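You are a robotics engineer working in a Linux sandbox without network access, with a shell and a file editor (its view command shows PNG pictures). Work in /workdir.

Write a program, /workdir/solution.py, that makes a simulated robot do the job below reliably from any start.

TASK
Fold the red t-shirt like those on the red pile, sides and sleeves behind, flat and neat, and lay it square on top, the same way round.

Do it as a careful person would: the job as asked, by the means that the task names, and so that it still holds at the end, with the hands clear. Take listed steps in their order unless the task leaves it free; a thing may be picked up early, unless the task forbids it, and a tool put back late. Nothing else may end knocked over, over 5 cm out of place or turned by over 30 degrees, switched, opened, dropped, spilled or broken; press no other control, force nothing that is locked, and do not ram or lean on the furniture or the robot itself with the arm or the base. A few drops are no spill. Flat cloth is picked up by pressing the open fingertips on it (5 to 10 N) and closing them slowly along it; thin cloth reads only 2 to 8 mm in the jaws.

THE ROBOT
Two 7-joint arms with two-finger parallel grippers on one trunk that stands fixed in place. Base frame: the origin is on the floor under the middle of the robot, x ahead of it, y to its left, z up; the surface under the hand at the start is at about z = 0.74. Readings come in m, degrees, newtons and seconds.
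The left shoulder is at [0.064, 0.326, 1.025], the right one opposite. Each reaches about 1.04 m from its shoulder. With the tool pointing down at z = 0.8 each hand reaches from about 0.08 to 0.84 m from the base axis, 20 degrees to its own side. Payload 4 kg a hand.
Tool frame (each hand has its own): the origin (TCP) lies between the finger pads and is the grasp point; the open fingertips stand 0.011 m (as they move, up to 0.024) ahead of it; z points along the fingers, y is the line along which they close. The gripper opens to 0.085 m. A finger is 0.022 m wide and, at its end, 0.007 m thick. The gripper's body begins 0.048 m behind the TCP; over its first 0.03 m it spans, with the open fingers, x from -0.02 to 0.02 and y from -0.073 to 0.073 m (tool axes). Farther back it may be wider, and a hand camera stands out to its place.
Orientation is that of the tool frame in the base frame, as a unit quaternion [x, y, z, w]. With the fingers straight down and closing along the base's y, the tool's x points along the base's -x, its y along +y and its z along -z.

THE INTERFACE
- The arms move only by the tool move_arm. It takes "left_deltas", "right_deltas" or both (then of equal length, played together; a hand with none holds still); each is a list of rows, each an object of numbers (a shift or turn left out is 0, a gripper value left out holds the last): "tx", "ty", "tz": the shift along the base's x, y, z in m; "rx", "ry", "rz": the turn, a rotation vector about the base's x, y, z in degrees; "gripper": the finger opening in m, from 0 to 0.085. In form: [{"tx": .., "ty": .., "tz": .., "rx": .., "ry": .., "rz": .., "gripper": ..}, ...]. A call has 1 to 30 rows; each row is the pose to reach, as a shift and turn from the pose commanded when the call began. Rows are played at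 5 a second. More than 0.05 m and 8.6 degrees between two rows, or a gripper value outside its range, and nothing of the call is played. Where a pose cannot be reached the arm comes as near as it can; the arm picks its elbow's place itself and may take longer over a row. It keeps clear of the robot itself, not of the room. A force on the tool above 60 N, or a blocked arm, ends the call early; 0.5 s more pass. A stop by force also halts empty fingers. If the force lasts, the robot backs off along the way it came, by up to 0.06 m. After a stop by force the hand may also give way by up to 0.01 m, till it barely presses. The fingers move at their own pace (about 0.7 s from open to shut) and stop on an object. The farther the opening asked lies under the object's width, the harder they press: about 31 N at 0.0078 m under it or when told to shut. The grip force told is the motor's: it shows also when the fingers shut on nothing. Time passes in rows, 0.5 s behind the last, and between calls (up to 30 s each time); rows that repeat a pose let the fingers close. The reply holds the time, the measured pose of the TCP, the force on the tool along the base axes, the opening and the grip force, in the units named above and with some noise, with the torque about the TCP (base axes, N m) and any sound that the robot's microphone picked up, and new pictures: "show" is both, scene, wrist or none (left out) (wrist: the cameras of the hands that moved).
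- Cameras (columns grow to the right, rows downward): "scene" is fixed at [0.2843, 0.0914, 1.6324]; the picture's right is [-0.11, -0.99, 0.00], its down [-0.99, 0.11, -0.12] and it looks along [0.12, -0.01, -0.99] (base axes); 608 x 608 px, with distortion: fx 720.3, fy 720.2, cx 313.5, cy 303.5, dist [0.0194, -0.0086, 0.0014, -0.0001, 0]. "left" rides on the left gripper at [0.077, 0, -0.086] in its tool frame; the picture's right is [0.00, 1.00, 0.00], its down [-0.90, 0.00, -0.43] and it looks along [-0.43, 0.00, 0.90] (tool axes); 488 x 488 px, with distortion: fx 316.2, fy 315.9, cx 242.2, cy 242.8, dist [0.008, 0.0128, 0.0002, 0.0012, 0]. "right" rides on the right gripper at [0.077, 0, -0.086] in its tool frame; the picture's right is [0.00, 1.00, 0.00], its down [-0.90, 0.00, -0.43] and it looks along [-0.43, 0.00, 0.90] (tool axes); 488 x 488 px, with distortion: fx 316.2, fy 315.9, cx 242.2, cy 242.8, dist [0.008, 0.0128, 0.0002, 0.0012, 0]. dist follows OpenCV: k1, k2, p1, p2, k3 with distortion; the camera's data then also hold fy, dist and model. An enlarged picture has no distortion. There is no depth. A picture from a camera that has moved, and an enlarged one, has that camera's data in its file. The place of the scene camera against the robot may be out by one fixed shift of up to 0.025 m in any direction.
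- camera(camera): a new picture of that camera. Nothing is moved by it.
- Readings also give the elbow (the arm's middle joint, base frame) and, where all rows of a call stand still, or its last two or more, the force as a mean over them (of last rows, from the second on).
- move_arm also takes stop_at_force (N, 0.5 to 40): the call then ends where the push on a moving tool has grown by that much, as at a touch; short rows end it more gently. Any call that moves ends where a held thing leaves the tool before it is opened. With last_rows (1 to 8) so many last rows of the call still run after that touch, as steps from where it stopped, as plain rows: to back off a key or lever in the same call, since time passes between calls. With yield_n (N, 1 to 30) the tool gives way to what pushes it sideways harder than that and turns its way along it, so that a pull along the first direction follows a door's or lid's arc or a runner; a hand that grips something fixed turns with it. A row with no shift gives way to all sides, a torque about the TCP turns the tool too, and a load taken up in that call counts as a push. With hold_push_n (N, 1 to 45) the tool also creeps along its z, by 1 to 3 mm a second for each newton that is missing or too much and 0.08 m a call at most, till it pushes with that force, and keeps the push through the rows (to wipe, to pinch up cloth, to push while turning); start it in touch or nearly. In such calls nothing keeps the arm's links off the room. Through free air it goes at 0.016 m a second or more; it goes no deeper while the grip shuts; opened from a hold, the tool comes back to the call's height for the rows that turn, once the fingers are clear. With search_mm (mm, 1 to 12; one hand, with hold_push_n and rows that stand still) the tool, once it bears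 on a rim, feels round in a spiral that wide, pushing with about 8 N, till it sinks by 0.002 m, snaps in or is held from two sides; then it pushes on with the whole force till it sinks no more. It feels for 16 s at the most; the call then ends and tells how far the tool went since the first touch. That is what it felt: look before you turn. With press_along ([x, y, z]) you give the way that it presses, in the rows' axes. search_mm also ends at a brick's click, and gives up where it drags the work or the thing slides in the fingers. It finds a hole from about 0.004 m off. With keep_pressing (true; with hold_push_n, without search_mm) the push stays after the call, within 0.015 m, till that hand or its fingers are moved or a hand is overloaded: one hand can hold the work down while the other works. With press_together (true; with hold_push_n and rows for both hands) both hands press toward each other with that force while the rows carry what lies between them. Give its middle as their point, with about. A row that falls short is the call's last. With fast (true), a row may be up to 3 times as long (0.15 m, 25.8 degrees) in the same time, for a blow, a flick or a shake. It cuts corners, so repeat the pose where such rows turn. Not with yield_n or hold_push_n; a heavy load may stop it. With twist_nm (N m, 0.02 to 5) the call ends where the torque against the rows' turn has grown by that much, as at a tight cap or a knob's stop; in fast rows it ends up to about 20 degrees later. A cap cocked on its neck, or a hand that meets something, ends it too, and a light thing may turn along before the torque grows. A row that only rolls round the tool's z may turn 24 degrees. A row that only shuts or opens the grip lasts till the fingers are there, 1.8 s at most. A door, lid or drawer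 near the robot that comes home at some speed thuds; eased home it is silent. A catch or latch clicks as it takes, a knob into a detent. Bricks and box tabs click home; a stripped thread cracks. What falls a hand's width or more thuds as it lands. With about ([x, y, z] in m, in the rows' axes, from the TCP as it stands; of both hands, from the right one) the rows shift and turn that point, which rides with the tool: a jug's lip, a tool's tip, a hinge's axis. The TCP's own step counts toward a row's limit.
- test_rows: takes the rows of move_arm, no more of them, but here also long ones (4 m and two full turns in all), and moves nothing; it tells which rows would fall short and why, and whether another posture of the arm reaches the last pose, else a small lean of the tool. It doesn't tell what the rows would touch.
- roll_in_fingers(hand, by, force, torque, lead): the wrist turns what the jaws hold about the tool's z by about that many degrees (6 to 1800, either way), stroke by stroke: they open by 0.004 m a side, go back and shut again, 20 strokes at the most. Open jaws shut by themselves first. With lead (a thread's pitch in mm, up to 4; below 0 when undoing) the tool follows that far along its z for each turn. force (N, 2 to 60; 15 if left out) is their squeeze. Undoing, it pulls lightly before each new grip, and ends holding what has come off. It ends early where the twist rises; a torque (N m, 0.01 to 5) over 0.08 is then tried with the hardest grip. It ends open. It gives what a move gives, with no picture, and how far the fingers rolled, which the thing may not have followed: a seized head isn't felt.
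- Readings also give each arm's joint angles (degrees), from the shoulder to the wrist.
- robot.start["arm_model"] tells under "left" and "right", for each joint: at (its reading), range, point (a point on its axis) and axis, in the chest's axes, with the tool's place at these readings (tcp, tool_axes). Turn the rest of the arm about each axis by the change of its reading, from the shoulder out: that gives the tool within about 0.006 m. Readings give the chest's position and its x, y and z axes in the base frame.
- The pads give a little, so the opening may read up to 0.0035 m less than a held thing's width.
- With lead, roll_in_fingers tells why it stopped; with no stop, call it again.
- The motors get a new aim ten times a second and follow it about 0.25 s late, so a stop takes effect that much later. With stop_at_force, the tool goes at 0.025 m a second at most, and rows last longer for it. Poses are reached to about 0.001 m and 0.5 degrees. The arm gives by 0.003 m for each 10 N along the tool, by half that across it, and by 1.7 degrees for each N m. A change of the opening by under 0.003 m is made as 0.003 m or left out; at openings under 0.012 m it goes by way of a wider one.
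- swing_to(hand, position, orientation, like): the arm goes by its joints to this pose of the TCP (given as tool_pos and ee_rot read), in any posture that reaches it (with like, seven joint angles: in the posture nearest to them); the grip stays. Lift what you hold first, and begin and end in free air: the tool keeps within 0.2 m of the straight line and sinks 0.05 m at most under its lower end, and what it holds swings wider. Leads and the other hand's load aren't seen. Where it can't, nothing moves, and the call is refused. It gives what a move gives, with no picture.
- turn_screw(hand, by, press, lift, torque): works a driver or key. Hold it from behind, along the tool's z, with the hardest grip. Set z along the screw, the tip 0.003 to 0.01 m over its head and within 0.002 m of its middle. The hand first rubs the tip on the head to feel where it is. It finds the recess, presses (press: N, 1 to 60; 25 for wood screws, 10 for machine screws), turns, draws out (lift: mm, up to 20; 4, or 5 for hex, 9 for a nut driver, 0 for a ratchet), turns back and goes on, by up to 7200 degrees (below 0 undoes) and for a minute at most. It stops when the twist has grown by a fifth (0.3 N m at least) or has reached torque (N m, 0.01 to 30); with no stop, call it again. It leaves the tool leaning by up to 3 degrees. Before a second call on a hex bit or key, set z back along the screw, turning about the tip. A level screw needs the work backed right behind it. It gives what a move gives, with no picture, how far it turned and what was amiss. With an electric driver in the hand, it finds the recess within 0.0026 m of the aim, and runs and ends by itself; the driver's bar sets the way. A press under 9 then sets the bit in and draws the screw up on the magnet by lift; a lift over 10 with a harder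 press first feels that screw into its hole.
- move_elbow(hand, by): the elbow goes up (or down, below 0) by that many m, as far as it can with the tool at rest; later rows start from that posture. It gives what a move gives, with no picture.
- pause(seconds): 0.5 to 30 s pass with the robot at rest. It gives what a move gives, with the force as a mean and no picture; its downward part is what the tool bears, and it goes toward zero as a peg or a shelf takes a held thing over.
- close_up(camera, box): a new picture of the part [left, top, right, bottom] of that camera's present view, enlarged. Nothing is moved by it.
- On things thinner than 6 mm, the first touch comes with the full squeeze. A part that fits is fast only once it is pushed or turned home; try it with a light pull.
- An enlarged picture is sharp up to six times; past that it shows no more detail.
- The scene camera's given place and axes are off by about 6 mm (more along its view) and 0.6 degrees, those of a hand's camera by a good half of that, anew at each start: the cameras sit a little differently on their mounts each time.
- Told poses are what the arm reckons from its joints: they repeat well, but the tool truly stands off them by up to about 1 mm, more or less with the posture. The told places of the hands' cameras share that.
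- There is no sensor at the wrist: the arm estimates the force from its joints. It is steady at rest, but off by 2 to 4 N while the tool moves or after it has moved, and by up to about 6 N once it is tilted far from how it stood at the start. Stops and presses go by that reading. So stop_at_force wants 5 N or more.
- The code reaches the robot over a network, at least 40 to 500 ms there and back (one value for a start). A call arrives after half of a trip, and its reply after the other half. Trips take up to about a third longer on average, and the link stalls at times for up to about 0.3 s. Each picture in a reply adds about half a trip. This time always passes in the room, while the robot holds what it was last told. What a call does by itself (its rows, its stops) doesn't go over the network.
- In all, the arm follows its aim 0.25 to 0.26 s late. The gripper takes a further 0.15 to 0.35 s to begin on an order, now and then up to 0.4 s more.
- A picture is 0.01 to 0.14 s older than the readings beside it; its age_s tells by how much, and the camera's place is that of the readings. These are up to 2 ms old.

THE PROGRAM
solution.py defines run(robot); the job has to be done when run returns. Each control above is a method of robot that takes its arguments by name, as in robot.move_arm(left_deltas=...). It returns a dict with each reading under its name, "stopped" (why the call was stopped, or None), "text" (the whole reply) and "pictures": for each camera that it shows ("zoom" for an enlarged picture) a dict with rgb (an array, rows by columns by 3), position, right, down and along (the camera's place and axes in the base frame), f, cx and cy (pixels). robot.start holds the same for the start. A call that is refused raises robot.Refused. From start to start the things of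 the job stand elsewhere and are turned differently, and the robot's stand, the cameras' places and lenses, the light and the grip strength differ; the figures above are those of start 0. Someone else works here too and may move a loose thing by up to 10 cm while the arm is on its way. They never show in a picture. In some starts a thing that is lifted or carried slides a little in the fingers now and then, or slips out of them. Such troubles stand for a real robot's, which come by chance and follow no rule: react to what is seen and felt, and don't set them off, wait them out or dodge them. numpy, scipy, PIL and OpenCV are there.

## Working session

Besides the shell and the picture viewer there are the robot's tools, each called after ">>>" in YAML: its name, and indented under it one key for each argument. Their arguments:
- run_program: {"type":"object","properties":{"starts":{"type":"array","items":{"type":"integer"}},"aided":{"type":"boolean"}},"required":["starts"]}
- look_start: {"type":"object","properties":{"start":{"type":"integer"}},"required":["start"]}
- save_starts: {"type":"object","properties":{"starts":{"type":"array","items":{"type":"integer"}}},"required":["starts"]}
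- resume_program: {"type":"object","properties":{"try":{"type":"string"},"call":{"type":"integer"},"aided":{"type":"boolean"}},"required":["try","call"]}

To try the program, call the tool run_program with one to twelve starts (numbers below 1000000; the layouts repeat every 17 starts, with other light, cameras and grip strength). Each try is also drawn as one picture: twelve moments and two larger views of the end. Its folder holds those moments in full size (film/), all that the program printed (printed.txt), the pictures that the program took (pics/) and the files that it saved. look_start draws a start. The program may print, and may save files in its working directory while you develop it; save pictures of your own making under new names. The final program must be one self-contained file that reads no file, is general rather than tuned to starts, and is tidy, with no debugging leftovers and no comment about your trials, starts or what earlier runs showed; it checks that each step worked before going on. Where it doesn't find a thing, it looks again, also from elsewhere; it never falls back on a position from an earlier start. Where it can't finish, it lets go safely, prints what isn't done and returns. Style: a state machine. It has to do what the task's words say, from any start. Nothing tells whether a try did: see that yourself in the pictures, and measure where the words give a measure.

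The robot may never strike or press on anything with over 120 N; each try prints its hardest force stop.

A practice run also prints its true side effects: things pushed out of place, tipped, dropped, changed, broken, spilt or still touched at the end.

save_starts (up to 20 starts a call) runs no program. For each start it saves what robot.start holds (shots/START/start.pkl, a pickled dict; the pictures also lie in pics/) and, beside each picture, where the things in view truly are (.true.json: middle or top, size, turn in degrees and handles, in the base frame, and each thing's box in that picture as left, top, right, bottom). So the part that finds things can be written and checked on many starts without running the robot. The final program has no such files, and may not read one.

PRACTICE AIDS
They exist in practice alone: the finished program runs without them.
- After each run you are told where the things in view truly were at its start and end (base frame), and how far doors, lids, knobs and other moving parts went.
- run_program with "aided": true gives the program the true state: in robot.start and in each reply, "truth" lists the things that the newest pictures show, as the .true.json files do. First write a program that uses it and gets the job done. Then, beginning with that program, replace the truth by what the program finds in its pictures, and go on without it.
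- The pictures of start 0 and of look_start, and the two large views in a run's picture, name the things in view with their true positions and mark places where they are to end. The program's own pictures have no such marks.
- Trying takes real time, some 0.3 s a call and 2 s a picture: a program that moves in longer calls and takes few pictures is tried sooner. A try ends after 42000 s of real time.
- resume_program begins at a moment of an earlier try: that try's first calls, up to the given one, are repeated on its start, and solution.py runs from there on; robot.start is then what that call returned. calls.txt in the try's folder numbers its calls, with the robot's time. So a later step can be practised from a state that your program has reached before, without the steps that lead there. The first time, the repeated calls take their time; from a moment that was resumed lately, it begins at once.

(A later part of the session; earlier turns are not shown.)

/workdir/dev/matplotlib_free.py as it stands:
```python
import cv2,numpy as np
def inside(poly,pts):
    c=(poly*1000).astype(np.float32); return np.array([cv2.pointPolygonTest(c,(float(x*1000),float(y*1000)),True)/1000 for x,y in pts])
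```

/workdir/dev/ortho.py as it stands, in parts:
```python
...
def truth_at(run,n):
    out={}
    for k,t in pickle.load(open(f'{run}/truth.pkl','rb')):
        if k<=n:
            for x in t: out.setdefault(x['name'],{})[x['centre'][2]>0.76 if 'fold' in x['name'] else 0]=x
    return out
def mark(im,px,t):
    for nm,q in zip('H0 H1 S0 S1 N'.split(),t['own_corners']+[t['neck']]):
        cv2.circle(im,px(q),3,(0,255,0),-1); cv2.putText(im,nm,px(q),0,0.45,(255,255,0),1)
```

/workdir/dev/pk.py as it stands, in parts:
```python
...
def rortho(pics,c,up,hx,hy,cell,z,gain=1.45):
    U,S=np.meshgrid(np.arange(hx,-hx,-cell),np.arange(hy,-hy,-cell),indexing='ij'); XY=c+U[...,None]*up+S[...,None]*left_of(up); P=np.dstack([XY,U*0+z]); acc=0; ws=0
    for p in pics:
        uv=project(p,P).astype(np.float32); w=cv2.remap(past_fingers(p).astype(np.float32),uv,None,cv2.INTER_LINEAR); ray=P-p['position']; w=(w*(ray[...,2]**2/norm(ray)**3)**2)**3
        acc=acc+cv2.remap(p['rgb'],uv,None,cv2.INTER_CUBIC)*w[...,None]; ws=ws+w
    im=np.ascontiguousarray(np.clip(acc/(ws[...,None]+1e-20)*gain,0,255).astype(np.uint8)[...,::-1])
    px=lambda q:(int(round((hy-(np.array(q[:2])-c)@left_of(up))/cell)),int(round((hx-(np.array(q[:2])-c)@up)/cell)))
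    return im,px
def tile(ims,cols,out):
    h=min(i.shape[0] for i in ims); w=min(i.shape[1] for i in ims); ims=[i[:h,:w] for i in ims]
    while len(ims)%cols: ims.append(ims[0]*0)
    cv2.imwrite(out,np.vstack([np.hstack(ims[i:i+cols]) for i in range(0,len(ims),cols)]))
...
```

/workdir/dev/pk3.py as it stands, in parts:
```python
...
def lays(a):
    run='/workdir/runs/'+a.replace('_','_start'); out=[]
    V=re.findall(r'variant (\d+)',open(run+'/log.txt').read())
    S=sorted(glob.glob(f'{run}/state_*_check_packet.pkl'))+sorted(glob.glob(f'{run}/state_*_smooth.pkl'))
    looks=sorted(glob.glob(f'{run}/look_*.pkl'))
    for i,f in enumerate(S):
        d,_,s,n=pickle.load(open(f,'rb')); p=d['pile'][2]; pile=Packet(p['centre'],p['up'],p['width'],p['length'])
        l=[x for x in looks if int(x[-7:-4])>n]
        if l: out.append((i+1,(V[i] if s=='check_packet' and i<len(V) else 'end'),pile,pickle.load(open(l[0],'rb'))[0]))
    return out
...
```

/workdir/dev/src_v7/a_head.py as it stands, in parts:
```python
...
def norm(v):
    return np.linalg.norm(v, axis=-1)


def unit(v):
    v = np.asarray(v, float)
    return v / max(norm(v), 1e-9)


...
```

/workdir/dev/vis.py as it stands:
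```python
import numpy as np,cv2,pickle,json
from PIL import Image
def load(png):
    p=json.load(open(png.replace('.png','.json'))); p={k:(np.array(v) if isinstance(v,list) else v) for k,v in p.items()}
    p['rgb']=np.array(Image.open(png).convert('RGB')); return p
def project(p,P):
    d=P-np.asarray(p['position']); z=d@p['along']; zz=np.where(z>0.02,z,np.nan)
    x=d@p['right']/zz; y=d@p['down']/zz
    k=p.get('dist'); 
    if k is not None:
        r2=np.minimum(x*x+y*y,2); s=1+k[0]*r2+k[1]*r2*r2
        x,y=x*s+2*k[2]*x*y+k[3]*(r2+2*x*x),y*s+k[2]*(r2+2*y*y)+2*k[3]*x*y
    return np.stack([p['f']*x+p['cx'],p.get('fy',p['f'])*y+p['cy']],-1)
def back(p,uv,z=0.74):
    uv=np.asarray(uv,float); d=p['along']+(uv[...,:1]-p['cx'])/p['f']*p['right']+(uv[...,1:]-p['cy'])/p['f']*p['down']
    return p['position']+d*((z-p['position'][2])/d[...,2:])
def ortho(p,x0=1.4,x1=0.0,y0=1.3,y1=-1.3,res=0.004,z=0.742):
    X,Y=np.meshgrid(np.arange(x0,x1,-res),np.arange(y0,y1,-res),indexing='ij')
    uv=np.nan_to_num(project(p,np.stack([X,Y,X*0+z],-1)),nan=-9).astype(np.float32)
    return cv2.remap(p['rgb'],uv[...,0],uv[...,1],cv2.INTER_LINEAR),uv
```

```bash
cd /workdir; cat dev/hm.py dev/fake.py; cat runs/018_start37/log.txt | cut -c1-200 | grep -E '^==|sides|half|SETB|packet|pile|^[0-9]+ ' | awk '/^==/{print; getline; print substr($0,1,30)}' | paste - - | head -60
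```

```text
import sys; sys.path.insert(0,'/workdir/dev')
from pk import *
def pics_after(run,n0,n1,names=('right',)):
    """program's pictures between the wrapper's call numbers"""
    import json
    out=[]
    for f in sorted(glob.glob(f'{run}/pics/*.png')):
        out.append(f)
    return out
def heightmap(pics,c,up,hx,hy,cell=0.0015,zs=np.arange(0.74,0.86,0.002),win=7):
    U,S=np.meshgrid(np.arange(hx,-hx,-cell),np.arange(hy,-hy,-cell),indexing='ij'); XY=c+U[...,None]*up+S[...,None]*left_of(up)
    gs=[]
    for p in pics:
        g=np.log(p['rgb'].astype(np.float32).mean(2)+5); gs.append((g,past_fingers(p).astype(np.float32)))
    best=[]
    for z in zs:
        P=np.dstack([XY,U*0+z]); W=[]
        for p,(g,w) in zip(pics,gs):
            uv=project(p,P).astype(np.float32); a=cv2.remap(g,uv,None,cv2.INTER_LINEAR); v=cv2.remap(w,uv,None,cv2.INTER_LINEAR)>0.1
            a=cv2.GaussianBlur(a,(0,0),0.8)-cv2.GaussianBlur(a,(0,0),3); a=a/np.sqrt(cv2.GaussianBlur(a*a,(0,0),2.5)+1e-5); W.append((a,v))
        num=0; den=0
        for i in range(len(W)):
            for j in range(i):
                v=(W[i][1]&W[j][1]).astype(np.float32); num=num+cv2.GaussianBlur(W[i][0]*W[j][0]*v,(0,0),win); den=den+cv2.GaussianBlur(v,(0,0),win)
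        best.append(num/(den+0.2))
    best=np.array(best); return zs[best.argmax(0)],best.max(0)
if __name__=='__main__':
    ims=[]
    for a in sys.argv[3:]:
        run='/workdir/runs/'+a.replace('_','_start'); d,n=state(run,'check_packet'); p=d['pile'][2]; pile=Packet(p['centre'],p['up'],p['width'],p['length'])
        first=pickle.load(open(f'{run}/look_{n+1:03d}.pkl','rb'))[0]
        fs=sorted(glob.glob(f'{run}/pics/*_right.png')); P=[load(f) for f in fs[-6:]]
        i=int(np.argmin([norm(np.array(q['position'])-first[0]['position']) for q in P])); pics=P[i:i+int(os.environ.get('NV',3))]
        H,Q=heightmap(pics,pile.centre,pile.up,0.24,0.2)
        col=cv2.applyColorMap(np.clip((H-0.77)/0.07*255,0,255).astype(np.uint8),cv2.COLORMAP_TURBO); col[Q<0.12]=0
        col=cv2.resize(col,(400,480),interpolation=cv2.INTER_NEAREST)
        im,px=rortho(first,pile.centre,pile.up,0.24,0.2,0.001,0.805)
        for u in np.arange(-0.15,0.16,0.05):
            for s in np.arange(-0.12,0.16,0.05):
                x,y=px(pile.point(u,s)); cv2.putText(col,str(int(round(1000*(H[int(y/1.5),int(x/1.5)]-0.779)))),(x-8,y+4),0,.4,(255,255,255),1)
        for q in(im,col): cv2.polylines(q,[np.array([px(q) for q in pile.corners()])],True,(255,255,0),1)
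        cv2.putText(im,a,(4,14),0,.5,(0,0,0),2); ims+=[im,col]
    tile(ims,int(sys.argv[2]),sys.argv[1])
"""crude stand-in robot: PBD sheet without self-collision, painter's renderer"""
import numpy as np, cv2, pickle, sys, os
from scipy.spatial.transform import Rotation as R
from scipy import sparse
from matplotlib_free import inside
class Refused(Exception): pass
LAY={3:((0.21,0.6),0,(0.536,-0.39,-96),(0.41,0.039)),0:((0.206,0.695),0,(0.555,-0.39,-90),(0.426,0.16)),1:((0.36,0.748),0,(0.704,-0.206,-108),(0.609,0.198)),2:((0.258,0.25),0,(0.589,-0.77,-73),(0.509,-0.376)),4:((0.207,0.30),0,(0.491,-0.733,-97),(0.413,-0.352)),5:((0.212,0.70),0,(0.488,-0.279,-97),(0.486,0.143)),7:((0.255,1.05),0,(0.525,-0.012,-68),(0.56,0.465)),9:((0.254,0.555),0,(0.52,-0.54,-96),(0.499,-0.104)),10:((0.358,0.448),0,(0.685,-0.65,-70),(0.592,-0.201)),11:((0.21,0.697),0,(0.488,-0.253,-106),(0.451,0.17)),13:((0.21,0.41),0,(0.497,-0.558,-96),(0.424,-0.223)),14:((0.306,0.495),0,(0.575,-0.49,-68),(0.59,-0.126)),15:((0.784,0.141),-45,(0.26,-0.743,-122),(0.516,-0.534))}
HALF=np.array([(0,0),(0.23,0),(0.23,0.41),(0.26,0.395),(0.345,0.52),(0.21,0.625),(0.072,0.68),(0,0.667)])
if os.path.exists('/workdir/dev/half.npy'): HALF=np.load('/workdir/dev/half.npy')
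class Fake:
    Refused=Refused
    def __init__(s,k):
        st=pickle.load(open('/workdir/shots/0/start.pkl','rb')); s.start=st; s.t=0
        c,a,s.pile,heap=LAY[k]; s.c=np.array(c); a=np.radians(a); s.b=np.array([np.cos(a),np.sin(a)]); s.a=np.array([s.b[1],-s.b[0]])
        s.P={h:np.array(st[h+'_tool_pos']) for h in('left','right')}; s.R={h:R.from_quat(st[h+'_ee_rot']) for h in s.P}; s.G={h:0.085 for h in s.P}; s.held={h:None for h in s.P}
        from scipy.spatial import Delaunay
        poly=np.vstack([HALF,(HALF*[-1,1])[-2:0:-1]]); pts=[]
        for p,q in zip(poly,np.roll(poly,-1,0)):
            n=max(1,int(round(np.linalg.norm(q-p)/0.035))); pts+=[p+(q-p)*i/n for i in range(n)]
        g=np.array([(x+0.0175*(j%2),y) for j,y in enumerate(np.arange(0.03,0.8,0.03)) for x in np.arange(-0.525,0.5,0.035)])
        U=np.vstack([pts,g[inside(poly,g)>0.018]]); T=Delaunay(U).simplices; s.T=T[inside(poly,U[T].mean(1))>0.002]; s.U=U
        E=np.unique(np.sort(np.vstack([s.T[:,[0,1]],s.T[:,[1,2]],s.T[:,[0,2]]]),1),axis=0); s.L=np.linalg.norm(U[E[:,0]]-U[E[:,1]],axis=1)
        n=len(U); s.A=sparse.csr_matrix((np.r_[np.ones(len(E)),-np.ones(len(E))],(np.r_[np.arange(len(E)),np.arange(len(E))],np.r_[E[:,0],E[:,1]])),(len(E),n)); s.K=(s.A.T@s.A).toarray(); s.inv={}
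        r=U-[0,0.5]; d=np.linalg.norm(r,axis=1); th=np.arctan2(r[:,1],r[:,0])
        s.X=np.c_[heap[0]+0.1-d*0.35+0.02*np.sin(d*30),heap[1]+0.2*d*np.sin(3*th),0.745+0.12*d*(1+np.cos(3*th))*.5]; d=np.linalg.norm(U-[0.23*(1 if k%2 else -1),0],axis=1); s.X=np.c_[heap[0]-0.13+0.3*d+0.01*np.sin(40*d),heap[1]+0.13*np.minimum(d*3,1)*np.sin(9*U[:,0]+7*U[:,1]),0.745+0.02*d*(1+np.cos(20*U[:,0]))]; s.V=s.X*0; s.layer=np.zeros(n); s.awake=0; s.clock=0
    def flat(s,c,ang):
        a=np.radians(ang); up=np.array([np.cos(a),np.sin(a)]); out=np.array([up[1],-up[0]])
        s.X=np.c_[c+s.U[:,:1]*out+(s.U[:,1:]-0.34)*up,np.full(len(s.U),0.742)]; s.V=s.X*0; s.layer[:]=0; s.awake=0
    def floor(s,X):
        o=X[:,:2]-s.c; on=(o@s.b>0)&(o@s.a>0)&(X[:,2]>0.70); p=s.pilelocal(X[:,:2]); onp=(np.abs(p[:,0])<0.186)&(np.abs(p[:,1])<0.143)
        return np.where(onp,0.781,np.where(on,0.742,0.0))
    def pilelocal(s,xy):
        a=np.radians(s.pile[2]+90); u=np.array([np.cos(a),np.sin(a)]); o=xy-s.pile[:2]; return np.stack([o@u,o@[-u[1],u[0]]],-1)
    def step(s,dt):
        pins={}
        for h,v in s.held.items():
            if v is not None:
                for i,o in zip(*v): pins[i]=s.P[h]+s.R[h].apply([0,0,0.02])+o
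        s.awake=1.0 if pins else s.awake-dt
        if s.awake<=0: return
        key=tuple(sorted(pins)); m=0.004; w=np.zeros(len(s.X)); w[list(key)]=50
        if key not in s.inv: s.inv={key:np.linalg.inv(s.K+np.diag(m+w))}
        tgt=s.X*0
        for i,p in pins.items(): tgt[i]=p
        s.V*=0.9; s.V[:,2]-=9.8*dt; Y=s.X+s.V*dt; X=Y.copy(); fl=s.floor(s.X); lam=X*0
        for it in range(14):
            D=s.A@X; D*=(s.L/np.maximum(np.linalg.norm(D,axis=1),1e-9))[:,None]
            X=s.inv[key]@(s.A.T@D+m*(Y+lam)+w[:,None]*tgt)
            n=np.maximum(lam[:,2]+(fl-X[:,2]),0); t=lam[:,:2]-(X-s.X)[:,:2]; tn=np.linalg.norm(t,axis=1); lam=np.c_[t*np.minimum(1,0.6*n/np.maximum(tn,1e-9))[:,None],n]
        X[:,2]=np.maximum(X[:,2],fl); s.V=(X-s.X)/dt; s.X=X; s.clock+=dt; s.layer[X[:,2]>fl+0.015]=s.clock
    def reply(s,show=(),stopped=None):
        r={'time_s':s.t,'stopped':stopped,'text':'','pictures':{h:s.render(h) for h in show}}
        for h in s.P: r.update({h+'_tool_pos':s.P[h].tolist(),h+'_ee_rot':s.R[h].as_quat().tolist(),h+'_width':max(s.G[h],0.007 if s.held[h] else 0),h+'_contact_force':[0,0,0],h+'_grip_force':20,h+'_joint angles':[0]*7})
        return r
    def render(s,h):
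        p=dict(position=s.P[h]+s.R[h].apply([0.077,0,-0.086]),right=s.R[h].apply([0,1,0]),down=s.R[h].apply([-0.903,0,-0.43]),along=s.R[h].apply([-0.43,0,0.903]),f=316.,cx=243.,cy=243.)
        u,v=np.meshgrid((np.arange(488)-243)/316,(np.arange(488)-243)/316); d=p['along']+u[...,None]*p['right']+v[...,None]*p['down']
        def hit(z): return (p['position']+d*((z-p['position'][2])/np.minimum(d[...,2:],-1e-3)))[...,:2]
        im=np.zeros((488,488,3),np.uint8)+np.uint8([90,62,55]); o=hit(0.74)-s.c; im[(o@s.b>0)&(o@s.a>0)&(o@s.a<1.5)]=(170,165,150); im[(o@s.b>0.78)]=(215,215,215)
        for z in(0.75,0.765,0.779):
            q=s.pilelocal(hit(z)); im[(np.abs(q[...,0])<0.172)&(np.abs(q[...,1])<0.136)&(q[...,0]<np.interp(np.abs(q[...,1]),[0,0.072,0.136],[0.158,0.172,0.145]))]=(140,58,50)
        im[(np.abs(q[...,0]+0.02)<0.03)&(np.abs(q[...,1])<0.06)]=(200,190,170)
        o=s.X-p['position']; z=o@p['along']; uv=np.c_[o@p['right'],o@p['down']]/np.maximum(z,1e-3)[:,None]*316+243
        N=np.cross(s.X[s.T[:,1]]-s.X[s.T[:,0]],s.X[s.T[:,2]]-s.X[s.T[:,0]]); C=s.U[s.T].mean(1)
        for i in np.argsort(s.layer[s.T].mean(1)+s.X[s.T,2].mean(1)):
            t=s.T[i]
            if z[t].min()<0.03: continue
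            front=N[i]@o[t[0]]<0; pr=front and abs(C[i,0])<0.06 and abs(C[i,1]-0.475)<0.03
            cv2.fillConvexPoly(im,np.round(uv[t]*8).astype(np.int32),(200,190,170) if pr else (140,58,50),shift=3)
        p['rgb']=im; return p
    def swing_to(s,hand,position,orientation,like=None):
        s.P[hand]=np.array(position); s.R[hand]=R.from_quat(orientation); s.t+=7; return s.reply()
    def camera(s,camera): return s.reply([camera])
    def pause(s,seconds):
        for i in range(int(seconds*50)): s.step(0.02)
        s.t+=seconds; return s.reply()
    def move_arm(s,left_deltas=None,right_deltas=None,show='none',fast=False,stop_at_force=None,**kw):
        D={h:d for h,d in(('left',left_deltas),('right',right_deltas)) if d}; assert len({len(d) for d in D.values()})==1; n=len(next(iter(D.values()))); assert n<=30
        W={h:[(s.P[h],s.R[h],s.G[h])]+[(s.P[h]+[r['tx'],r['ty'],r['tz']],R.from_rotvec([r['rx'],r['ry'],r['rz']],degrees=True)*s.R[h],r['gripper']) for r in d] for h,d in D.items()}
        for h,w in W.items():
            for a,b in zip(w,w[1:]):
                if np.linalg.norm(a[0]-b[0])>(0.15 if fast else 0.05) or np.degrees((a[1]*b[1].inv()).magnitude())>(25.8 if fast else 8.6): raise Refused('row too long')
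                sh=np.array([0.06,0.33 if h=='left' else -0.33,1.025])
                if np.linalg.norm(b[0]-b[1].apply([0,0,0.31])-sh)>0.733: print('   OUT OF REACH',h,b[0].round(2))
        stop=None
        for k in range(n):
            for i in range(1,11):
                for h,w in W.items(): s.P[h]=w[k][0]+(w[k+1][0]-w[k][0])*i/10; s.R[h]=w[k+1][1]
                s.step(0.02)
                if stop_at_force:
                    for h in W:
                        z=s.R[h].apply([0,0,1]); tip=s.P[h]+z*(np.sqrt(0.0578**2-(s.G[h]/2-0.0054)**2)-0.0333)
                        if tip[2]-0.011*np.hypot(*z[:2])<s.floor(tip[None])[0]: stop='push'
                    if all(s.held.values()) and np.linalg.norm(s.P['left']-s.P['right'])>np.linalg.norm(s.U[s.held['left'][0][0]]-s.U[s.held['right'][0][0]]): stop='push'
                if stop: break
            s.t+=0.2
            if stop: break
            if np.linalg.norm(s.P['left']-s.P['right'])<0.16: print('   HANDS CLOSE',s.P['left'].round(2),s.P['right'].round(2))
            for h,w in W.items():
                g=w[k+1][2]
                if g==0 and s.G[h]>0:
                    tip=s.P[h]+s.R[h].apply([0,0,0.02]); d=np.linalg.norm((s.X-tip)[:,:2],axis=1)+(np.abs(s.X[:,2]-tip[2])>0.08); i=np.argsort(d)[:1]; i=i[d[i]<0.03]
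                    if len(i): s.held[h]=(list(i),[np.zeros(3)])
                if g>0.01: s.held[h]=None
                s.G[h]=g
        for i in range(30): s.step(0.02)
        s.t+=0.7
        return s.reply(list(D) if show in('wrist','both') else (),stop)
if __name__=='__main__':
    src=open('/workdir/solution.py').read()
    for k in map(int,sys.argv[1:]):
        d=f'/tmp/fake_start{k}'; os.system(f'rm -rf {d}; mkdir {d}'); os.chdir(d); g={}; exec(compile(src,'/workdir/solution.py','exec'),g); f=Fake(k)
        if os.environ.get('FLAT'):
            old=g['Job'].take_corner
            def take_corner(job,f=f):
                lane,_=job.plan_lane(1,0.62,0.53,0.85); job.spot=lane.point(0,-0.2); f.flat(job.spot,g['heading'](lane.along)); return job.inspect
            g['Job'].take_corner=take_corner
            g['Job'].sides=lambda job,shirt:[s for s in g['find_sides'](shirt) if s.doubt<0.02]
        g['run'](f); print(k,'done',round(f.t))
== survey	1 8.6s/26 swin0 l[0.4002,0.360
== make_room	== take_corner
== take_opposite	10 32.6s/602 move15 l[0.4661,-
== lay_diagonal	17 53.4s/1650 move10 l[0.824,0
== inspect	21 66.2s/2083 move8 l[0.6395,0
== lay_by_side	27 88.7s/2871 move11 l[0.2471,
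== inspect	31 99.0s/3143 move7 l[0.6903,0
== fold_in_half	37 122.6s/4160 move18 l[0.6881
== fetch_pile	40 131.7s/4474 move9 l[0.6579,
== take_side_line	45 143.6s/4525 move3 l[0.6456,
== lay_on_pile	51 165.8s/5821 move19 l[0.64,-
== check_packet	55 177.6s/6540 move3 r[0.4927,
== take_again	58 183.0s/6901 move5 r[0.3817,
== lay_on_pile	61 191.8s/7488 move15 l[0.6403
== check_packet	65 203.8s/8216 move3 r[0.493,-
== take_again	68 207.6s/8453 move5 r[0.3836,
== lay_on_pile	71 216.7s/9015 move15 l[0.6403
== check_packet	75 228.4s/9749 move3 r[0.492,-
== take_again	78 233.8s/10046 move5 r[0.3831
== lay_on_pile	81 243.5s/10581 move15 l[0.639
== check_packet	85 255.4s/11238 move3 r[0.4918
== take_again	88 259.4s/11475 move5 r[0.3846
== lay_on_pile	91 273.0s/12560 move15 l[0.639
== check_packet	95 284.4s/13286 move3 r[0.4918
== smooth	98 288.5s/13515 move6 l[0.6222
== return_pile	114 327.5s/15040 move19 l[0.48
```

```bash
cd /workdir; CELL=0.0016 python3 dev/pk3.py o.png 018_34 018_37 018_39 018_40 018_42; python3 -c "
from PIL import Image; print(Image.open('/workdir/o.png').size)"; cat dev/pk.py | head -30
```

```text
(1500, 1440)
"""usage: pk.py out.png cols run_k ...  : final packets in the pile's frame"""
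import sys,os,re
sys.path.insert(0,'/workdir/dev')
from ortho import *
def state(run,name):
    f=sorted(glob.glob(f'{run}/state_*_{name}.pkl'))[-1]; d,a,s,n=pickle.load(open(f,'rb')); return d,n
def rortho(pics,c,up,hx,hy,cell,z,gain=1.45):
    U,S=np.meshgrid(np.arange(hx,-hx,-cell),np.arange(hy,-hy,-cell),indexing='ij'); XY=c+U[...,None]*up+S[...,None]*left_of(up); P=np.dstack([XY,U*0+z]); acc=0; ws=0
    for p in pics:
        uv=project(p,P).astype(np.float32); w=cv2.remap(past_fingers(p).astype(np.float32),uv,None,cv2.INTER_LINEAR); ray=P-p['position']; w=(w*(ray[...,2]**2/norm(ray)**3)**2)**3
        acc=acc+cv2.remap(p['rgb'],uv,None,cv2.INTER_CUBIC)*w[...,None]; ws=ws+w
    im=np.ascontiguousarray(np.clip(acc/(ws[...,None]+1e-20)*gain,0,255).astype(np.uint8)[...,::-1])
    px=lambda q:(int(round((hy-(np.array(q[:2])-c)@left_of(up))/cell)),int(round((hx-(np.array(q[:2])-c)@up)/cell)))
    return im,px
def tile(ims,cols,out):
    h=min(i.shape[0] for i in ims); w=min(i.shape[1] for i in ims); ims=[i[:h,:w] for i in ims]
    while len(ims)%cols: ims.append(ims[0]*0)
    cv2.imwrite(out,np.vstack([np.hstack(ims[i:i+cols]) for i in range(0,len(ims),cols)]))
if __name__=='__main__':
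    ims=[]
    for a in sys.argv[3:]:
        run='/workdir/runs/'+a.replace('_','_start'); d,n=state(run,'check_packet'); p=d['pile'][2]; pile=Packet(p['centre'],p['up'],p['width'],p['length'])
        pics=pickle.load(open(f'{run}/look_{n+1:03d}.pkl','rb'))[0]
        im,px=rortho(pics,pile.centre,pile.up,0.24,0.2,0.001,0.787)
        T=truth_at(run,n+3); mark(im,px,T['red t-shirt'][0])
        cv2.polylines(im,[np.array([px(q) for q in pile.corners()])],True,(255,255,0),1)
        cv2.putText(im,a,(4,14),0,.5,(0,0,0),2); ims.append(im)
        print(a,{k:v for k,v in T['red t-shirt'][0].items() if k not in('name','box','own_corners')},'\n   ',T['folded red t-shirt'].get(True))
    tile(ims,int(sys.argv[2]),sys.argv[1])
```

View /workdir/o.png

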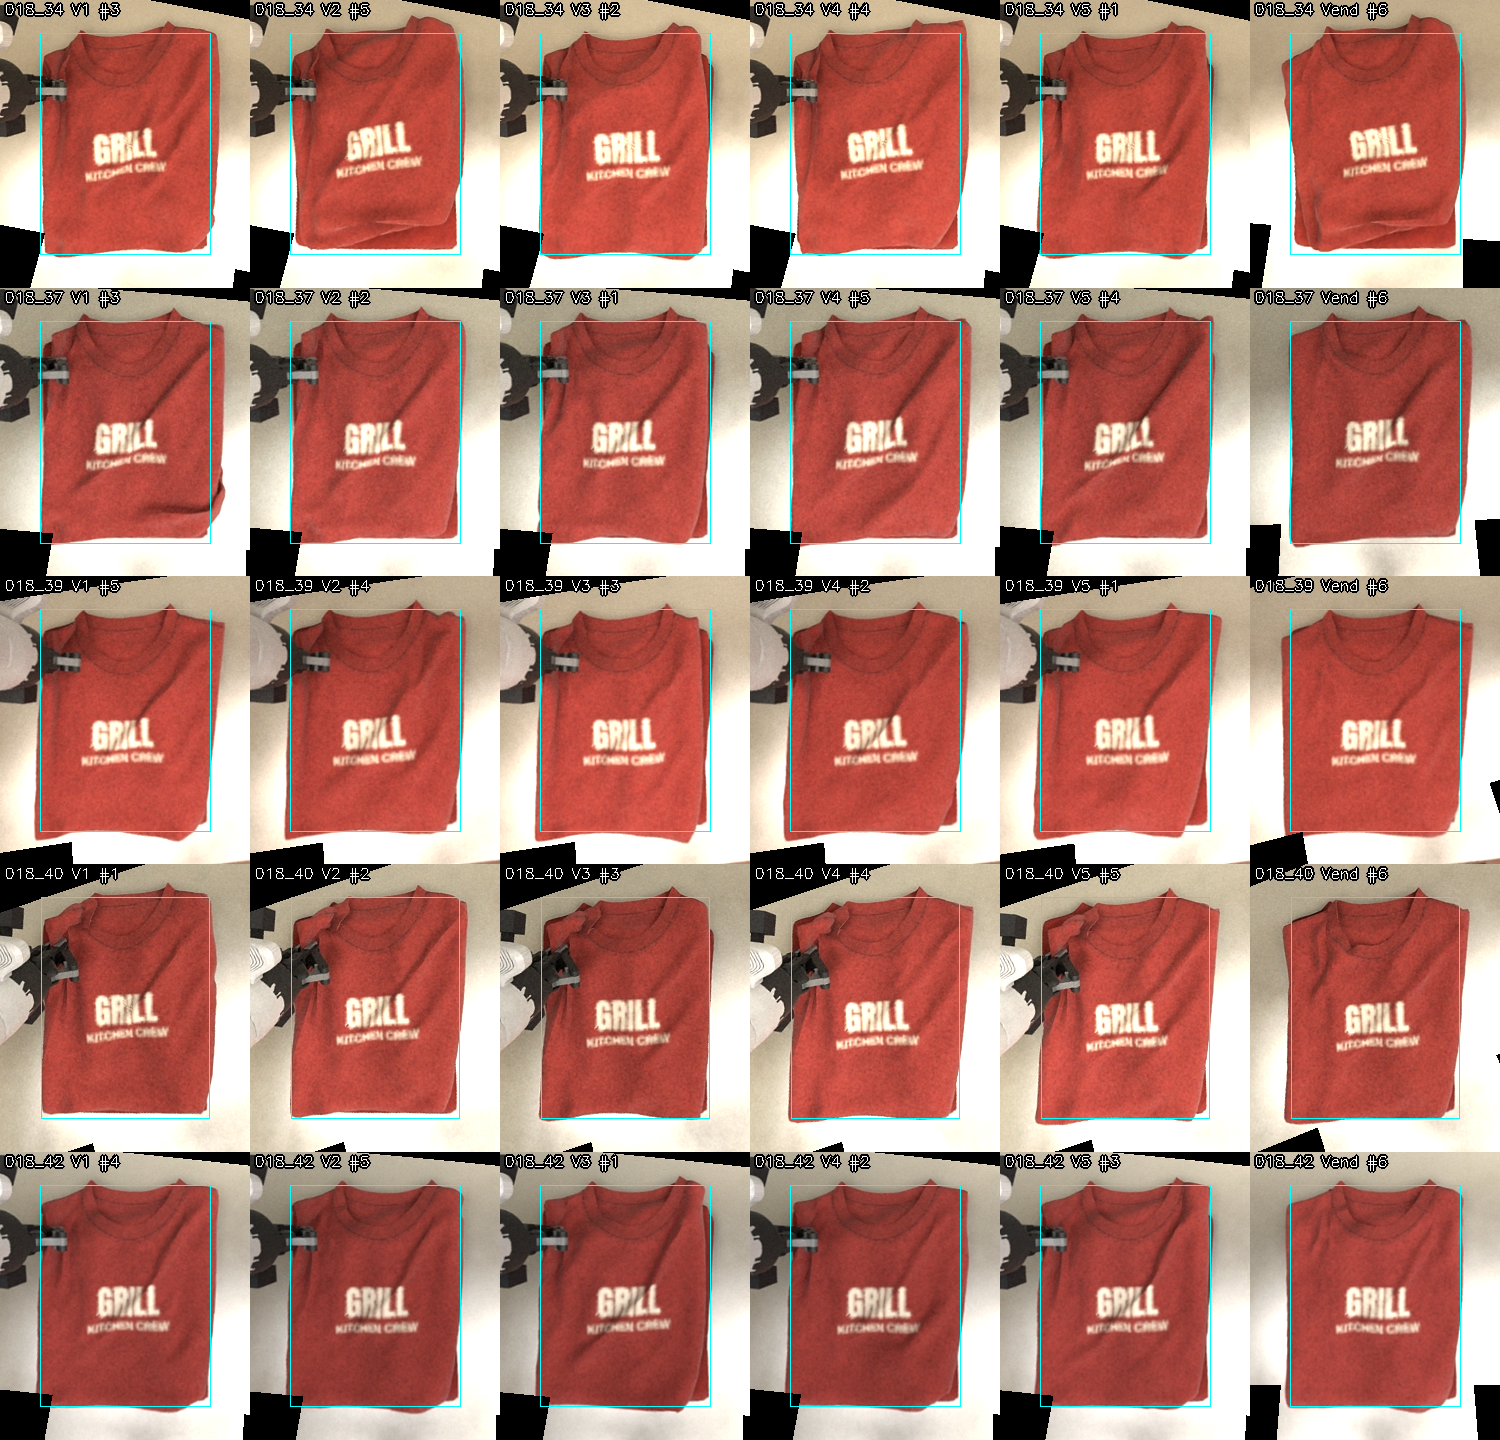

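```bash
cd /workdir; for k in 35 38 41; do echo "#### $k"; grep -E '^==|sides|half|SETB|packet|pile|pinch|lane|tension' runs/018_start$k/log.txt | cut -c1-190; ls runs/018_start$k | grep look | tr '\n' ' '; echo; done; cat dev/ov.py
```

```text
#### 35
== survey
table [0.365 0.749] -0.2 0.78 pile [ 0.708 -0.207] -108.8 0.27 0.352 print 0.0072 len 1.49
== make_room
== take_corner
   pinch {'left': ([0.495, 0.258], -16)} {'thick': 0.008}
== take_opposite
   pinch {'right': ([0.473, 0.017], 91)} {'thick': 0.004}
== lay_diagonal
   lane (-1, 0.68, 0.56, 0.76) [0.379 0.359] -5 travel 0.51
   tension 0.6 span 0.678
== inspect
   sides [(9.4, False, -53, 37), (15.3, False, -76, 14), (31.1, False, -56, -146)] print 0.0041 area 0.207
   pinch {'left': ([0.426, 0.712], -47), 'right': ([0.825, 0.287], 133)} {}
SETBACK the cloth lies out of reach
== inspect
   sides [(9.3, False, -53, 37), (15.1, False, -77, 13), (30.9, False, -56, -146)] print 0.0041 area 0.207
   pinch {'left': ([0.426, 0.713], -47), 'right': ([0.825, 0.286], 133)} {}
SETBACK the cloth lies out of reach
== inspect
   sides [(9.1, False, -53, 37), (14.9, False, -76, 14), (31.8, False, -34, -124)] print 0.0041 area 0.207
   pinch {'left': ([0.426, 0.713], -47), 'right': ([0.826, 0.289], 133)} {}
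SETBACK the cloth lies out of reach
== inspect
   sides [(9.4, False, -53, 37), (15.0, False, -76, 14), (31.6, False, -33, -123)] print 0.0042 area 0.207
   pinch {'left': ([0.426, 0.713], -47), 'right': ([0.825, 0.286], 133)} {}
SETBACK the cloth lies out of reach
== inspect
   sides [(9.1, False, -53, 37), (14.9, False, -76, 14), (31.2, False, -56, -146)] print 0.0041 area 0.207
   pinch {'left': ([0.426, 0.713], -47), 'right': ([0.823, 0.286], 133)} {}
SETBACK the cloth lies out of reach
== inspect
   sides [(9.1, False, -53, 37), (15.0, False, -76, 14), (31.7, False, -34, -124)] print 0.0041 area 0.207
   pinch {'left': ([0.426, 0.713], -47), 'right': ([0.826, 0.289], 133)} {}
SETBACK the cloth lies out of reach
look_006.pkl look_014.pkl look_015.pkl look_024.pkl look_027.pkl look_030.pkl look_033.pkl look_036.pkl look_039.pkl 
#### 38
== survey
table [0.21  0.303] 0.0 0.768 pile [ 0.487 -0.733] -98.0 0.268 0.348 print 0.007 len 1.47
== make_room
== take_corner
   pinch {'left': ([0.284, -0.326], -8)} {'thick': 0.008}
== take_opposite
   pinch {'right': ([0.306, -0.247], 60)} {'thick': 0.004}
== lay_diagonal
   lane (-1, 0.68, 0.56, 0.76) [ 0.315 -0.132] 0 travel 0.56
   tension 1.1 span 0.68
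== inspect
   sides [(16.9, False, 61, -29), (19.2, False, 69, -21), (20.0, False, 54, -36)] print 0.0 area 0.14
   pinch {'left': ([0.324, 0.2], -96), 'right': ([0.396, -0.478], 105)} {'thick': 0.004}
== lay_diagonal
   lane (1, 0.68, 0.56, 0.76) [ 0.81  -0.117] 0 travel 0.55
   tension 1.0 span 0.68
== inspect
   sides [(17.9, False, 110, -160), (18.5, False, 124, -146), (20.7, False, 102, -168)] print 0.0016 area 0.134
== take_corner
   pinch {'left': ([0.836, 0.213], -135)} {'thick': 0.008}
== take_opposite
   pinch {'right': ([0.323, -0.252], 77)} {'thick': 0.004}
look_007.pkl look_015.pkl look_016.pkl look_025.pkl look_034.pkl look_035.pkl look_041.pkl look_042.pkl 
#### 41
== survey
table [0.254 1.042] 0.0 0.78 pile [ 0.527 -0.018] -68.5 0.271 0.354 print 0.0078 len 1.5
== make_room
   pile [ 0.538 -0.257] -68.1
== take_corner
   pinch {'left': ([0.443, 0.534], -21)} {'thick': 0.008}
== take_opposite
   pinch {'right': ([0.406, 0.054], 85)} {'thick': 0.004}
== lay_diagonal
   lane (-1, 0.68, 0.56, 0.76) [0.284 0.322] 0 travel 0.56
   tension 0.4 span 0.679
== inspect
   sides [(16.2, False, 69, -21), (16.3, False, -71, 19), (18.6, False, 50, -40)] print 0.0045 area 0.18
== take_corner
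   pinch {'left': ([0.297, 0.651], -40)} {'thick': 0.008}
== take_opposite
   pinch {'right': ([0.352, 0.062], 58)} {'thick': 0.004}
== take_opposite
   pinch {'left': ([0.494, 0.108], -99)} {'thick': 0.004}
look_010.pkl look_016.pkl look_017.pkl look_026.pkl look_027.pkl look_033.pkl look_034.pkl look_042.pkl look_043.pkl 
"""usage: ov.py out.png cols half cell run:look ..."""
import sys,os
sys.path.insert(0,'/workdir/dev')
from ortho import *
out,cols,half,cell=sys.argv[1],int(sys.argv[2]),float(sys.argv[3]),float(sys.argv[4])
ims=[]
for a in sys.argv[5:]:
    r,n=a.split(':'); run='/workdir/runs/'+r.replace('_','_start'); n=int(n)
    pics,near,_,kw=pickle.load(open(f'{run}/look_{n:03d}.pkl','rb'))
    near=near+np.array(eval(os.environ.get("OFF","[0,0]")))
    im,px=ortho(pics,near,half,cell,0.743+(kw.get('height',0.003)-0.003),1.35)
    try:
        t=truth_at(run,n)['red t-shirt'][0]; mark(im,px,t)
    except Exception as e: pass
    cv2.drawMarker(im,px(near),(255,0,255),0,8)
    cv2.putText(im,f'{a} {np.round(near,2)}',(4,14),0,.45,(0,255,255),1); ims.append(im)
h=min(i.shape[0] for i in ims); w=min(i.shape[1] for i in ims); ims=[i[:h,:w] for i in ims]
while len(ims)%cols: ims.append(ims[0]*0)
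cv2.imwrite(out,np.vstack([np.hstack(ims[i:i+cols]) for i in range(0,len(ims),cols)]))
```

```bash
cd /workdir; python3 dev/ov.py o.png 4 0.45 0.0024 018_38:7 018_38:15 018_38:25 018_38:34 018_41:10 018_41:16 018_41:26 018_35:24 018_41:33 018_41:42 018_38:41 018_34:22
```

```text
(no output)
```

View /workdir/o.png

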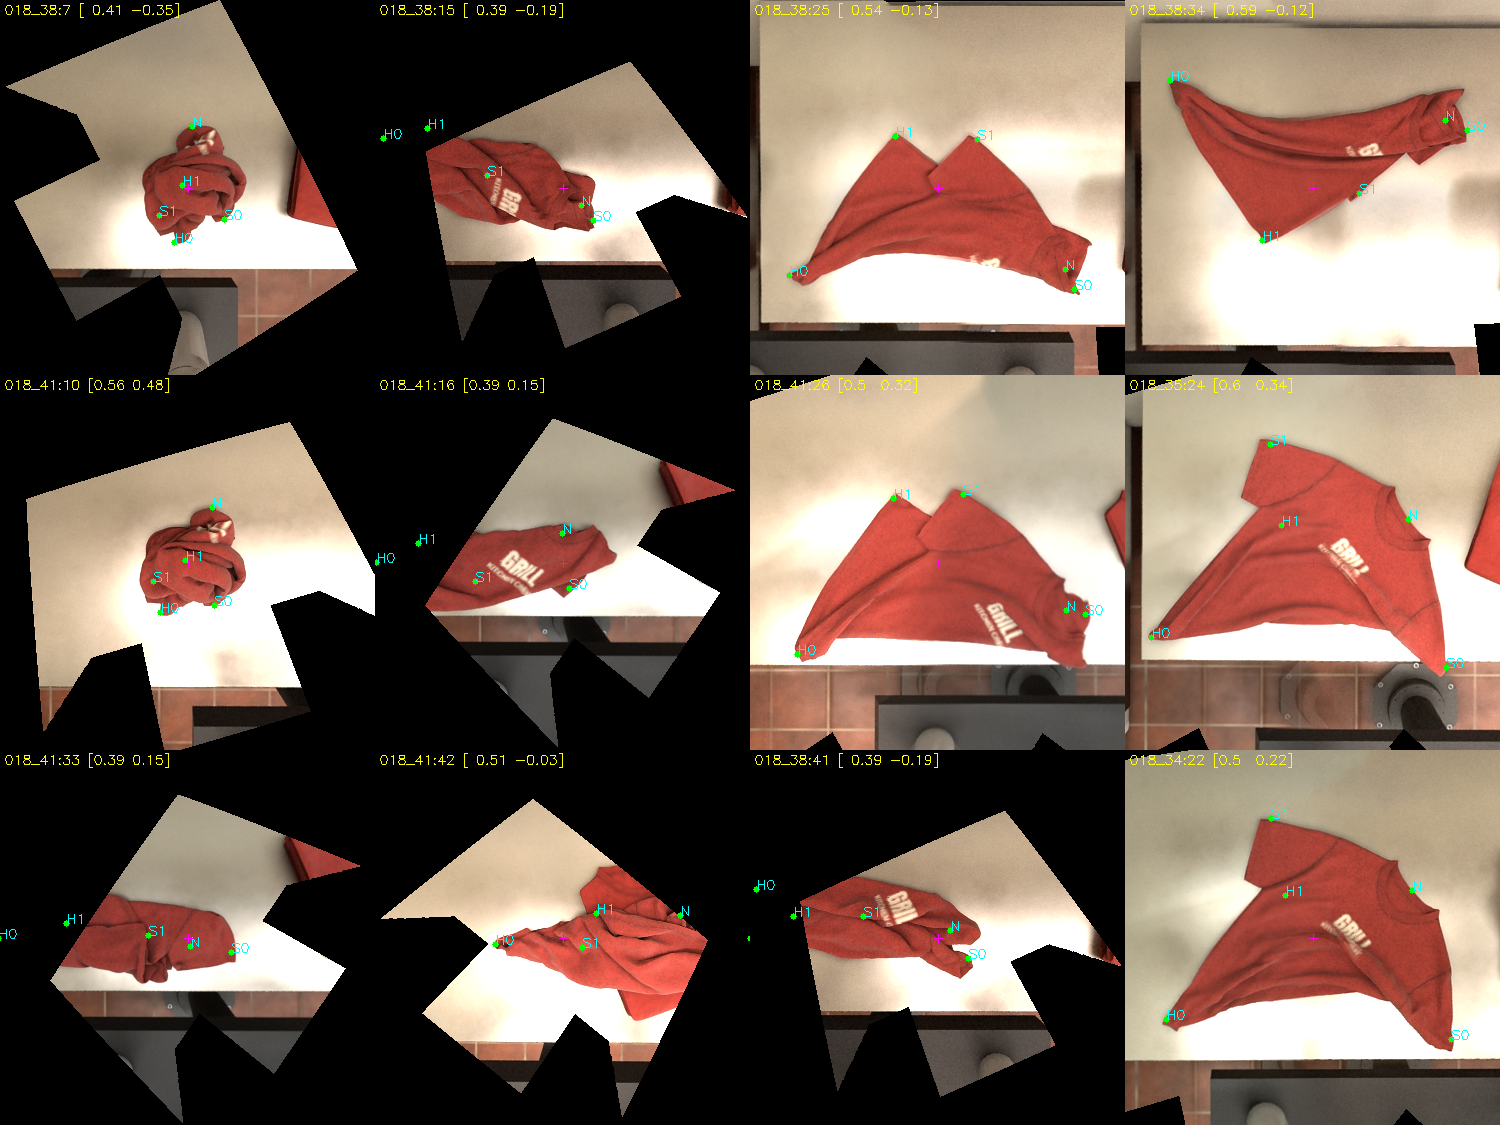

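```bash
cd /workdir; cat > dev/tips.py <<'E'
import sys,os,re
sys.path.insert(0,'/workdir/dev')
from ortho import *
from pk import rortho,tile
ims=[]
for run in sorted(glob.glob('/workdir/runs/01[468]_start*')):
    log=open(run+'/log.txt').read().split('\n')
    S=sorted(glob.glob(run+'/state_*_take_opposite.pkl')); looks=sorted(glob.glob(run+'/look_*.pkl'))
    for f in S:
        n=int(os.path.basename(f).split('_')[1]); L=[x for x in looks if int(x[-7:-4])>n][:2]
        if len(L)<2: continue
        pics,near,a,kw=pickle.load(open(L[0],'rb')); p2,tip,_,kw2=pickle.load(open(L[1],'rb'))
        if kw.get('reach')!=0.3 or kw2.get('reach')!=0.14: continue
        m=int(L[0][-7:-4])
        T=truth_at(run,m)['red t-shirt'][0]
        hand=[l for l in log if l.startswith(f'{m-1} ')][0]; hp=np.array(eval(re.search(r'[lr](\[[^\]]*\])',hand).group(1)))
        way=unit(hp[:2]-tip)
        im,px=rortho(pics,tip+0.07*way,way,0.12,0.12,0.0013,0.746,1.3); mark(im,px,T)
        nxt=[l for l in log[log.index(hand):] if 'sides [' in l]
        d=re.search(r'\(([\d.]+), (\w)',nxt[0]).group(1) if nxt else '-'
        C=np.array(T['own_corners'])
        txt=f"{run[-11:].replace('_start','_').split('/')[-1]} {norm(hp[:2]-tip):.3f} d{d}"
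        cv2.putText(im,txt,(2,12),0,.42,(0,0,0),3); cv2.putText(im,txt,(2,12),0,.42,(255,255,255),1); ims.append(im)
print(len(ims)); tile(ims,8,'/workdir/o.png')
E
python3 dev/tips.py
```

```text
42
```

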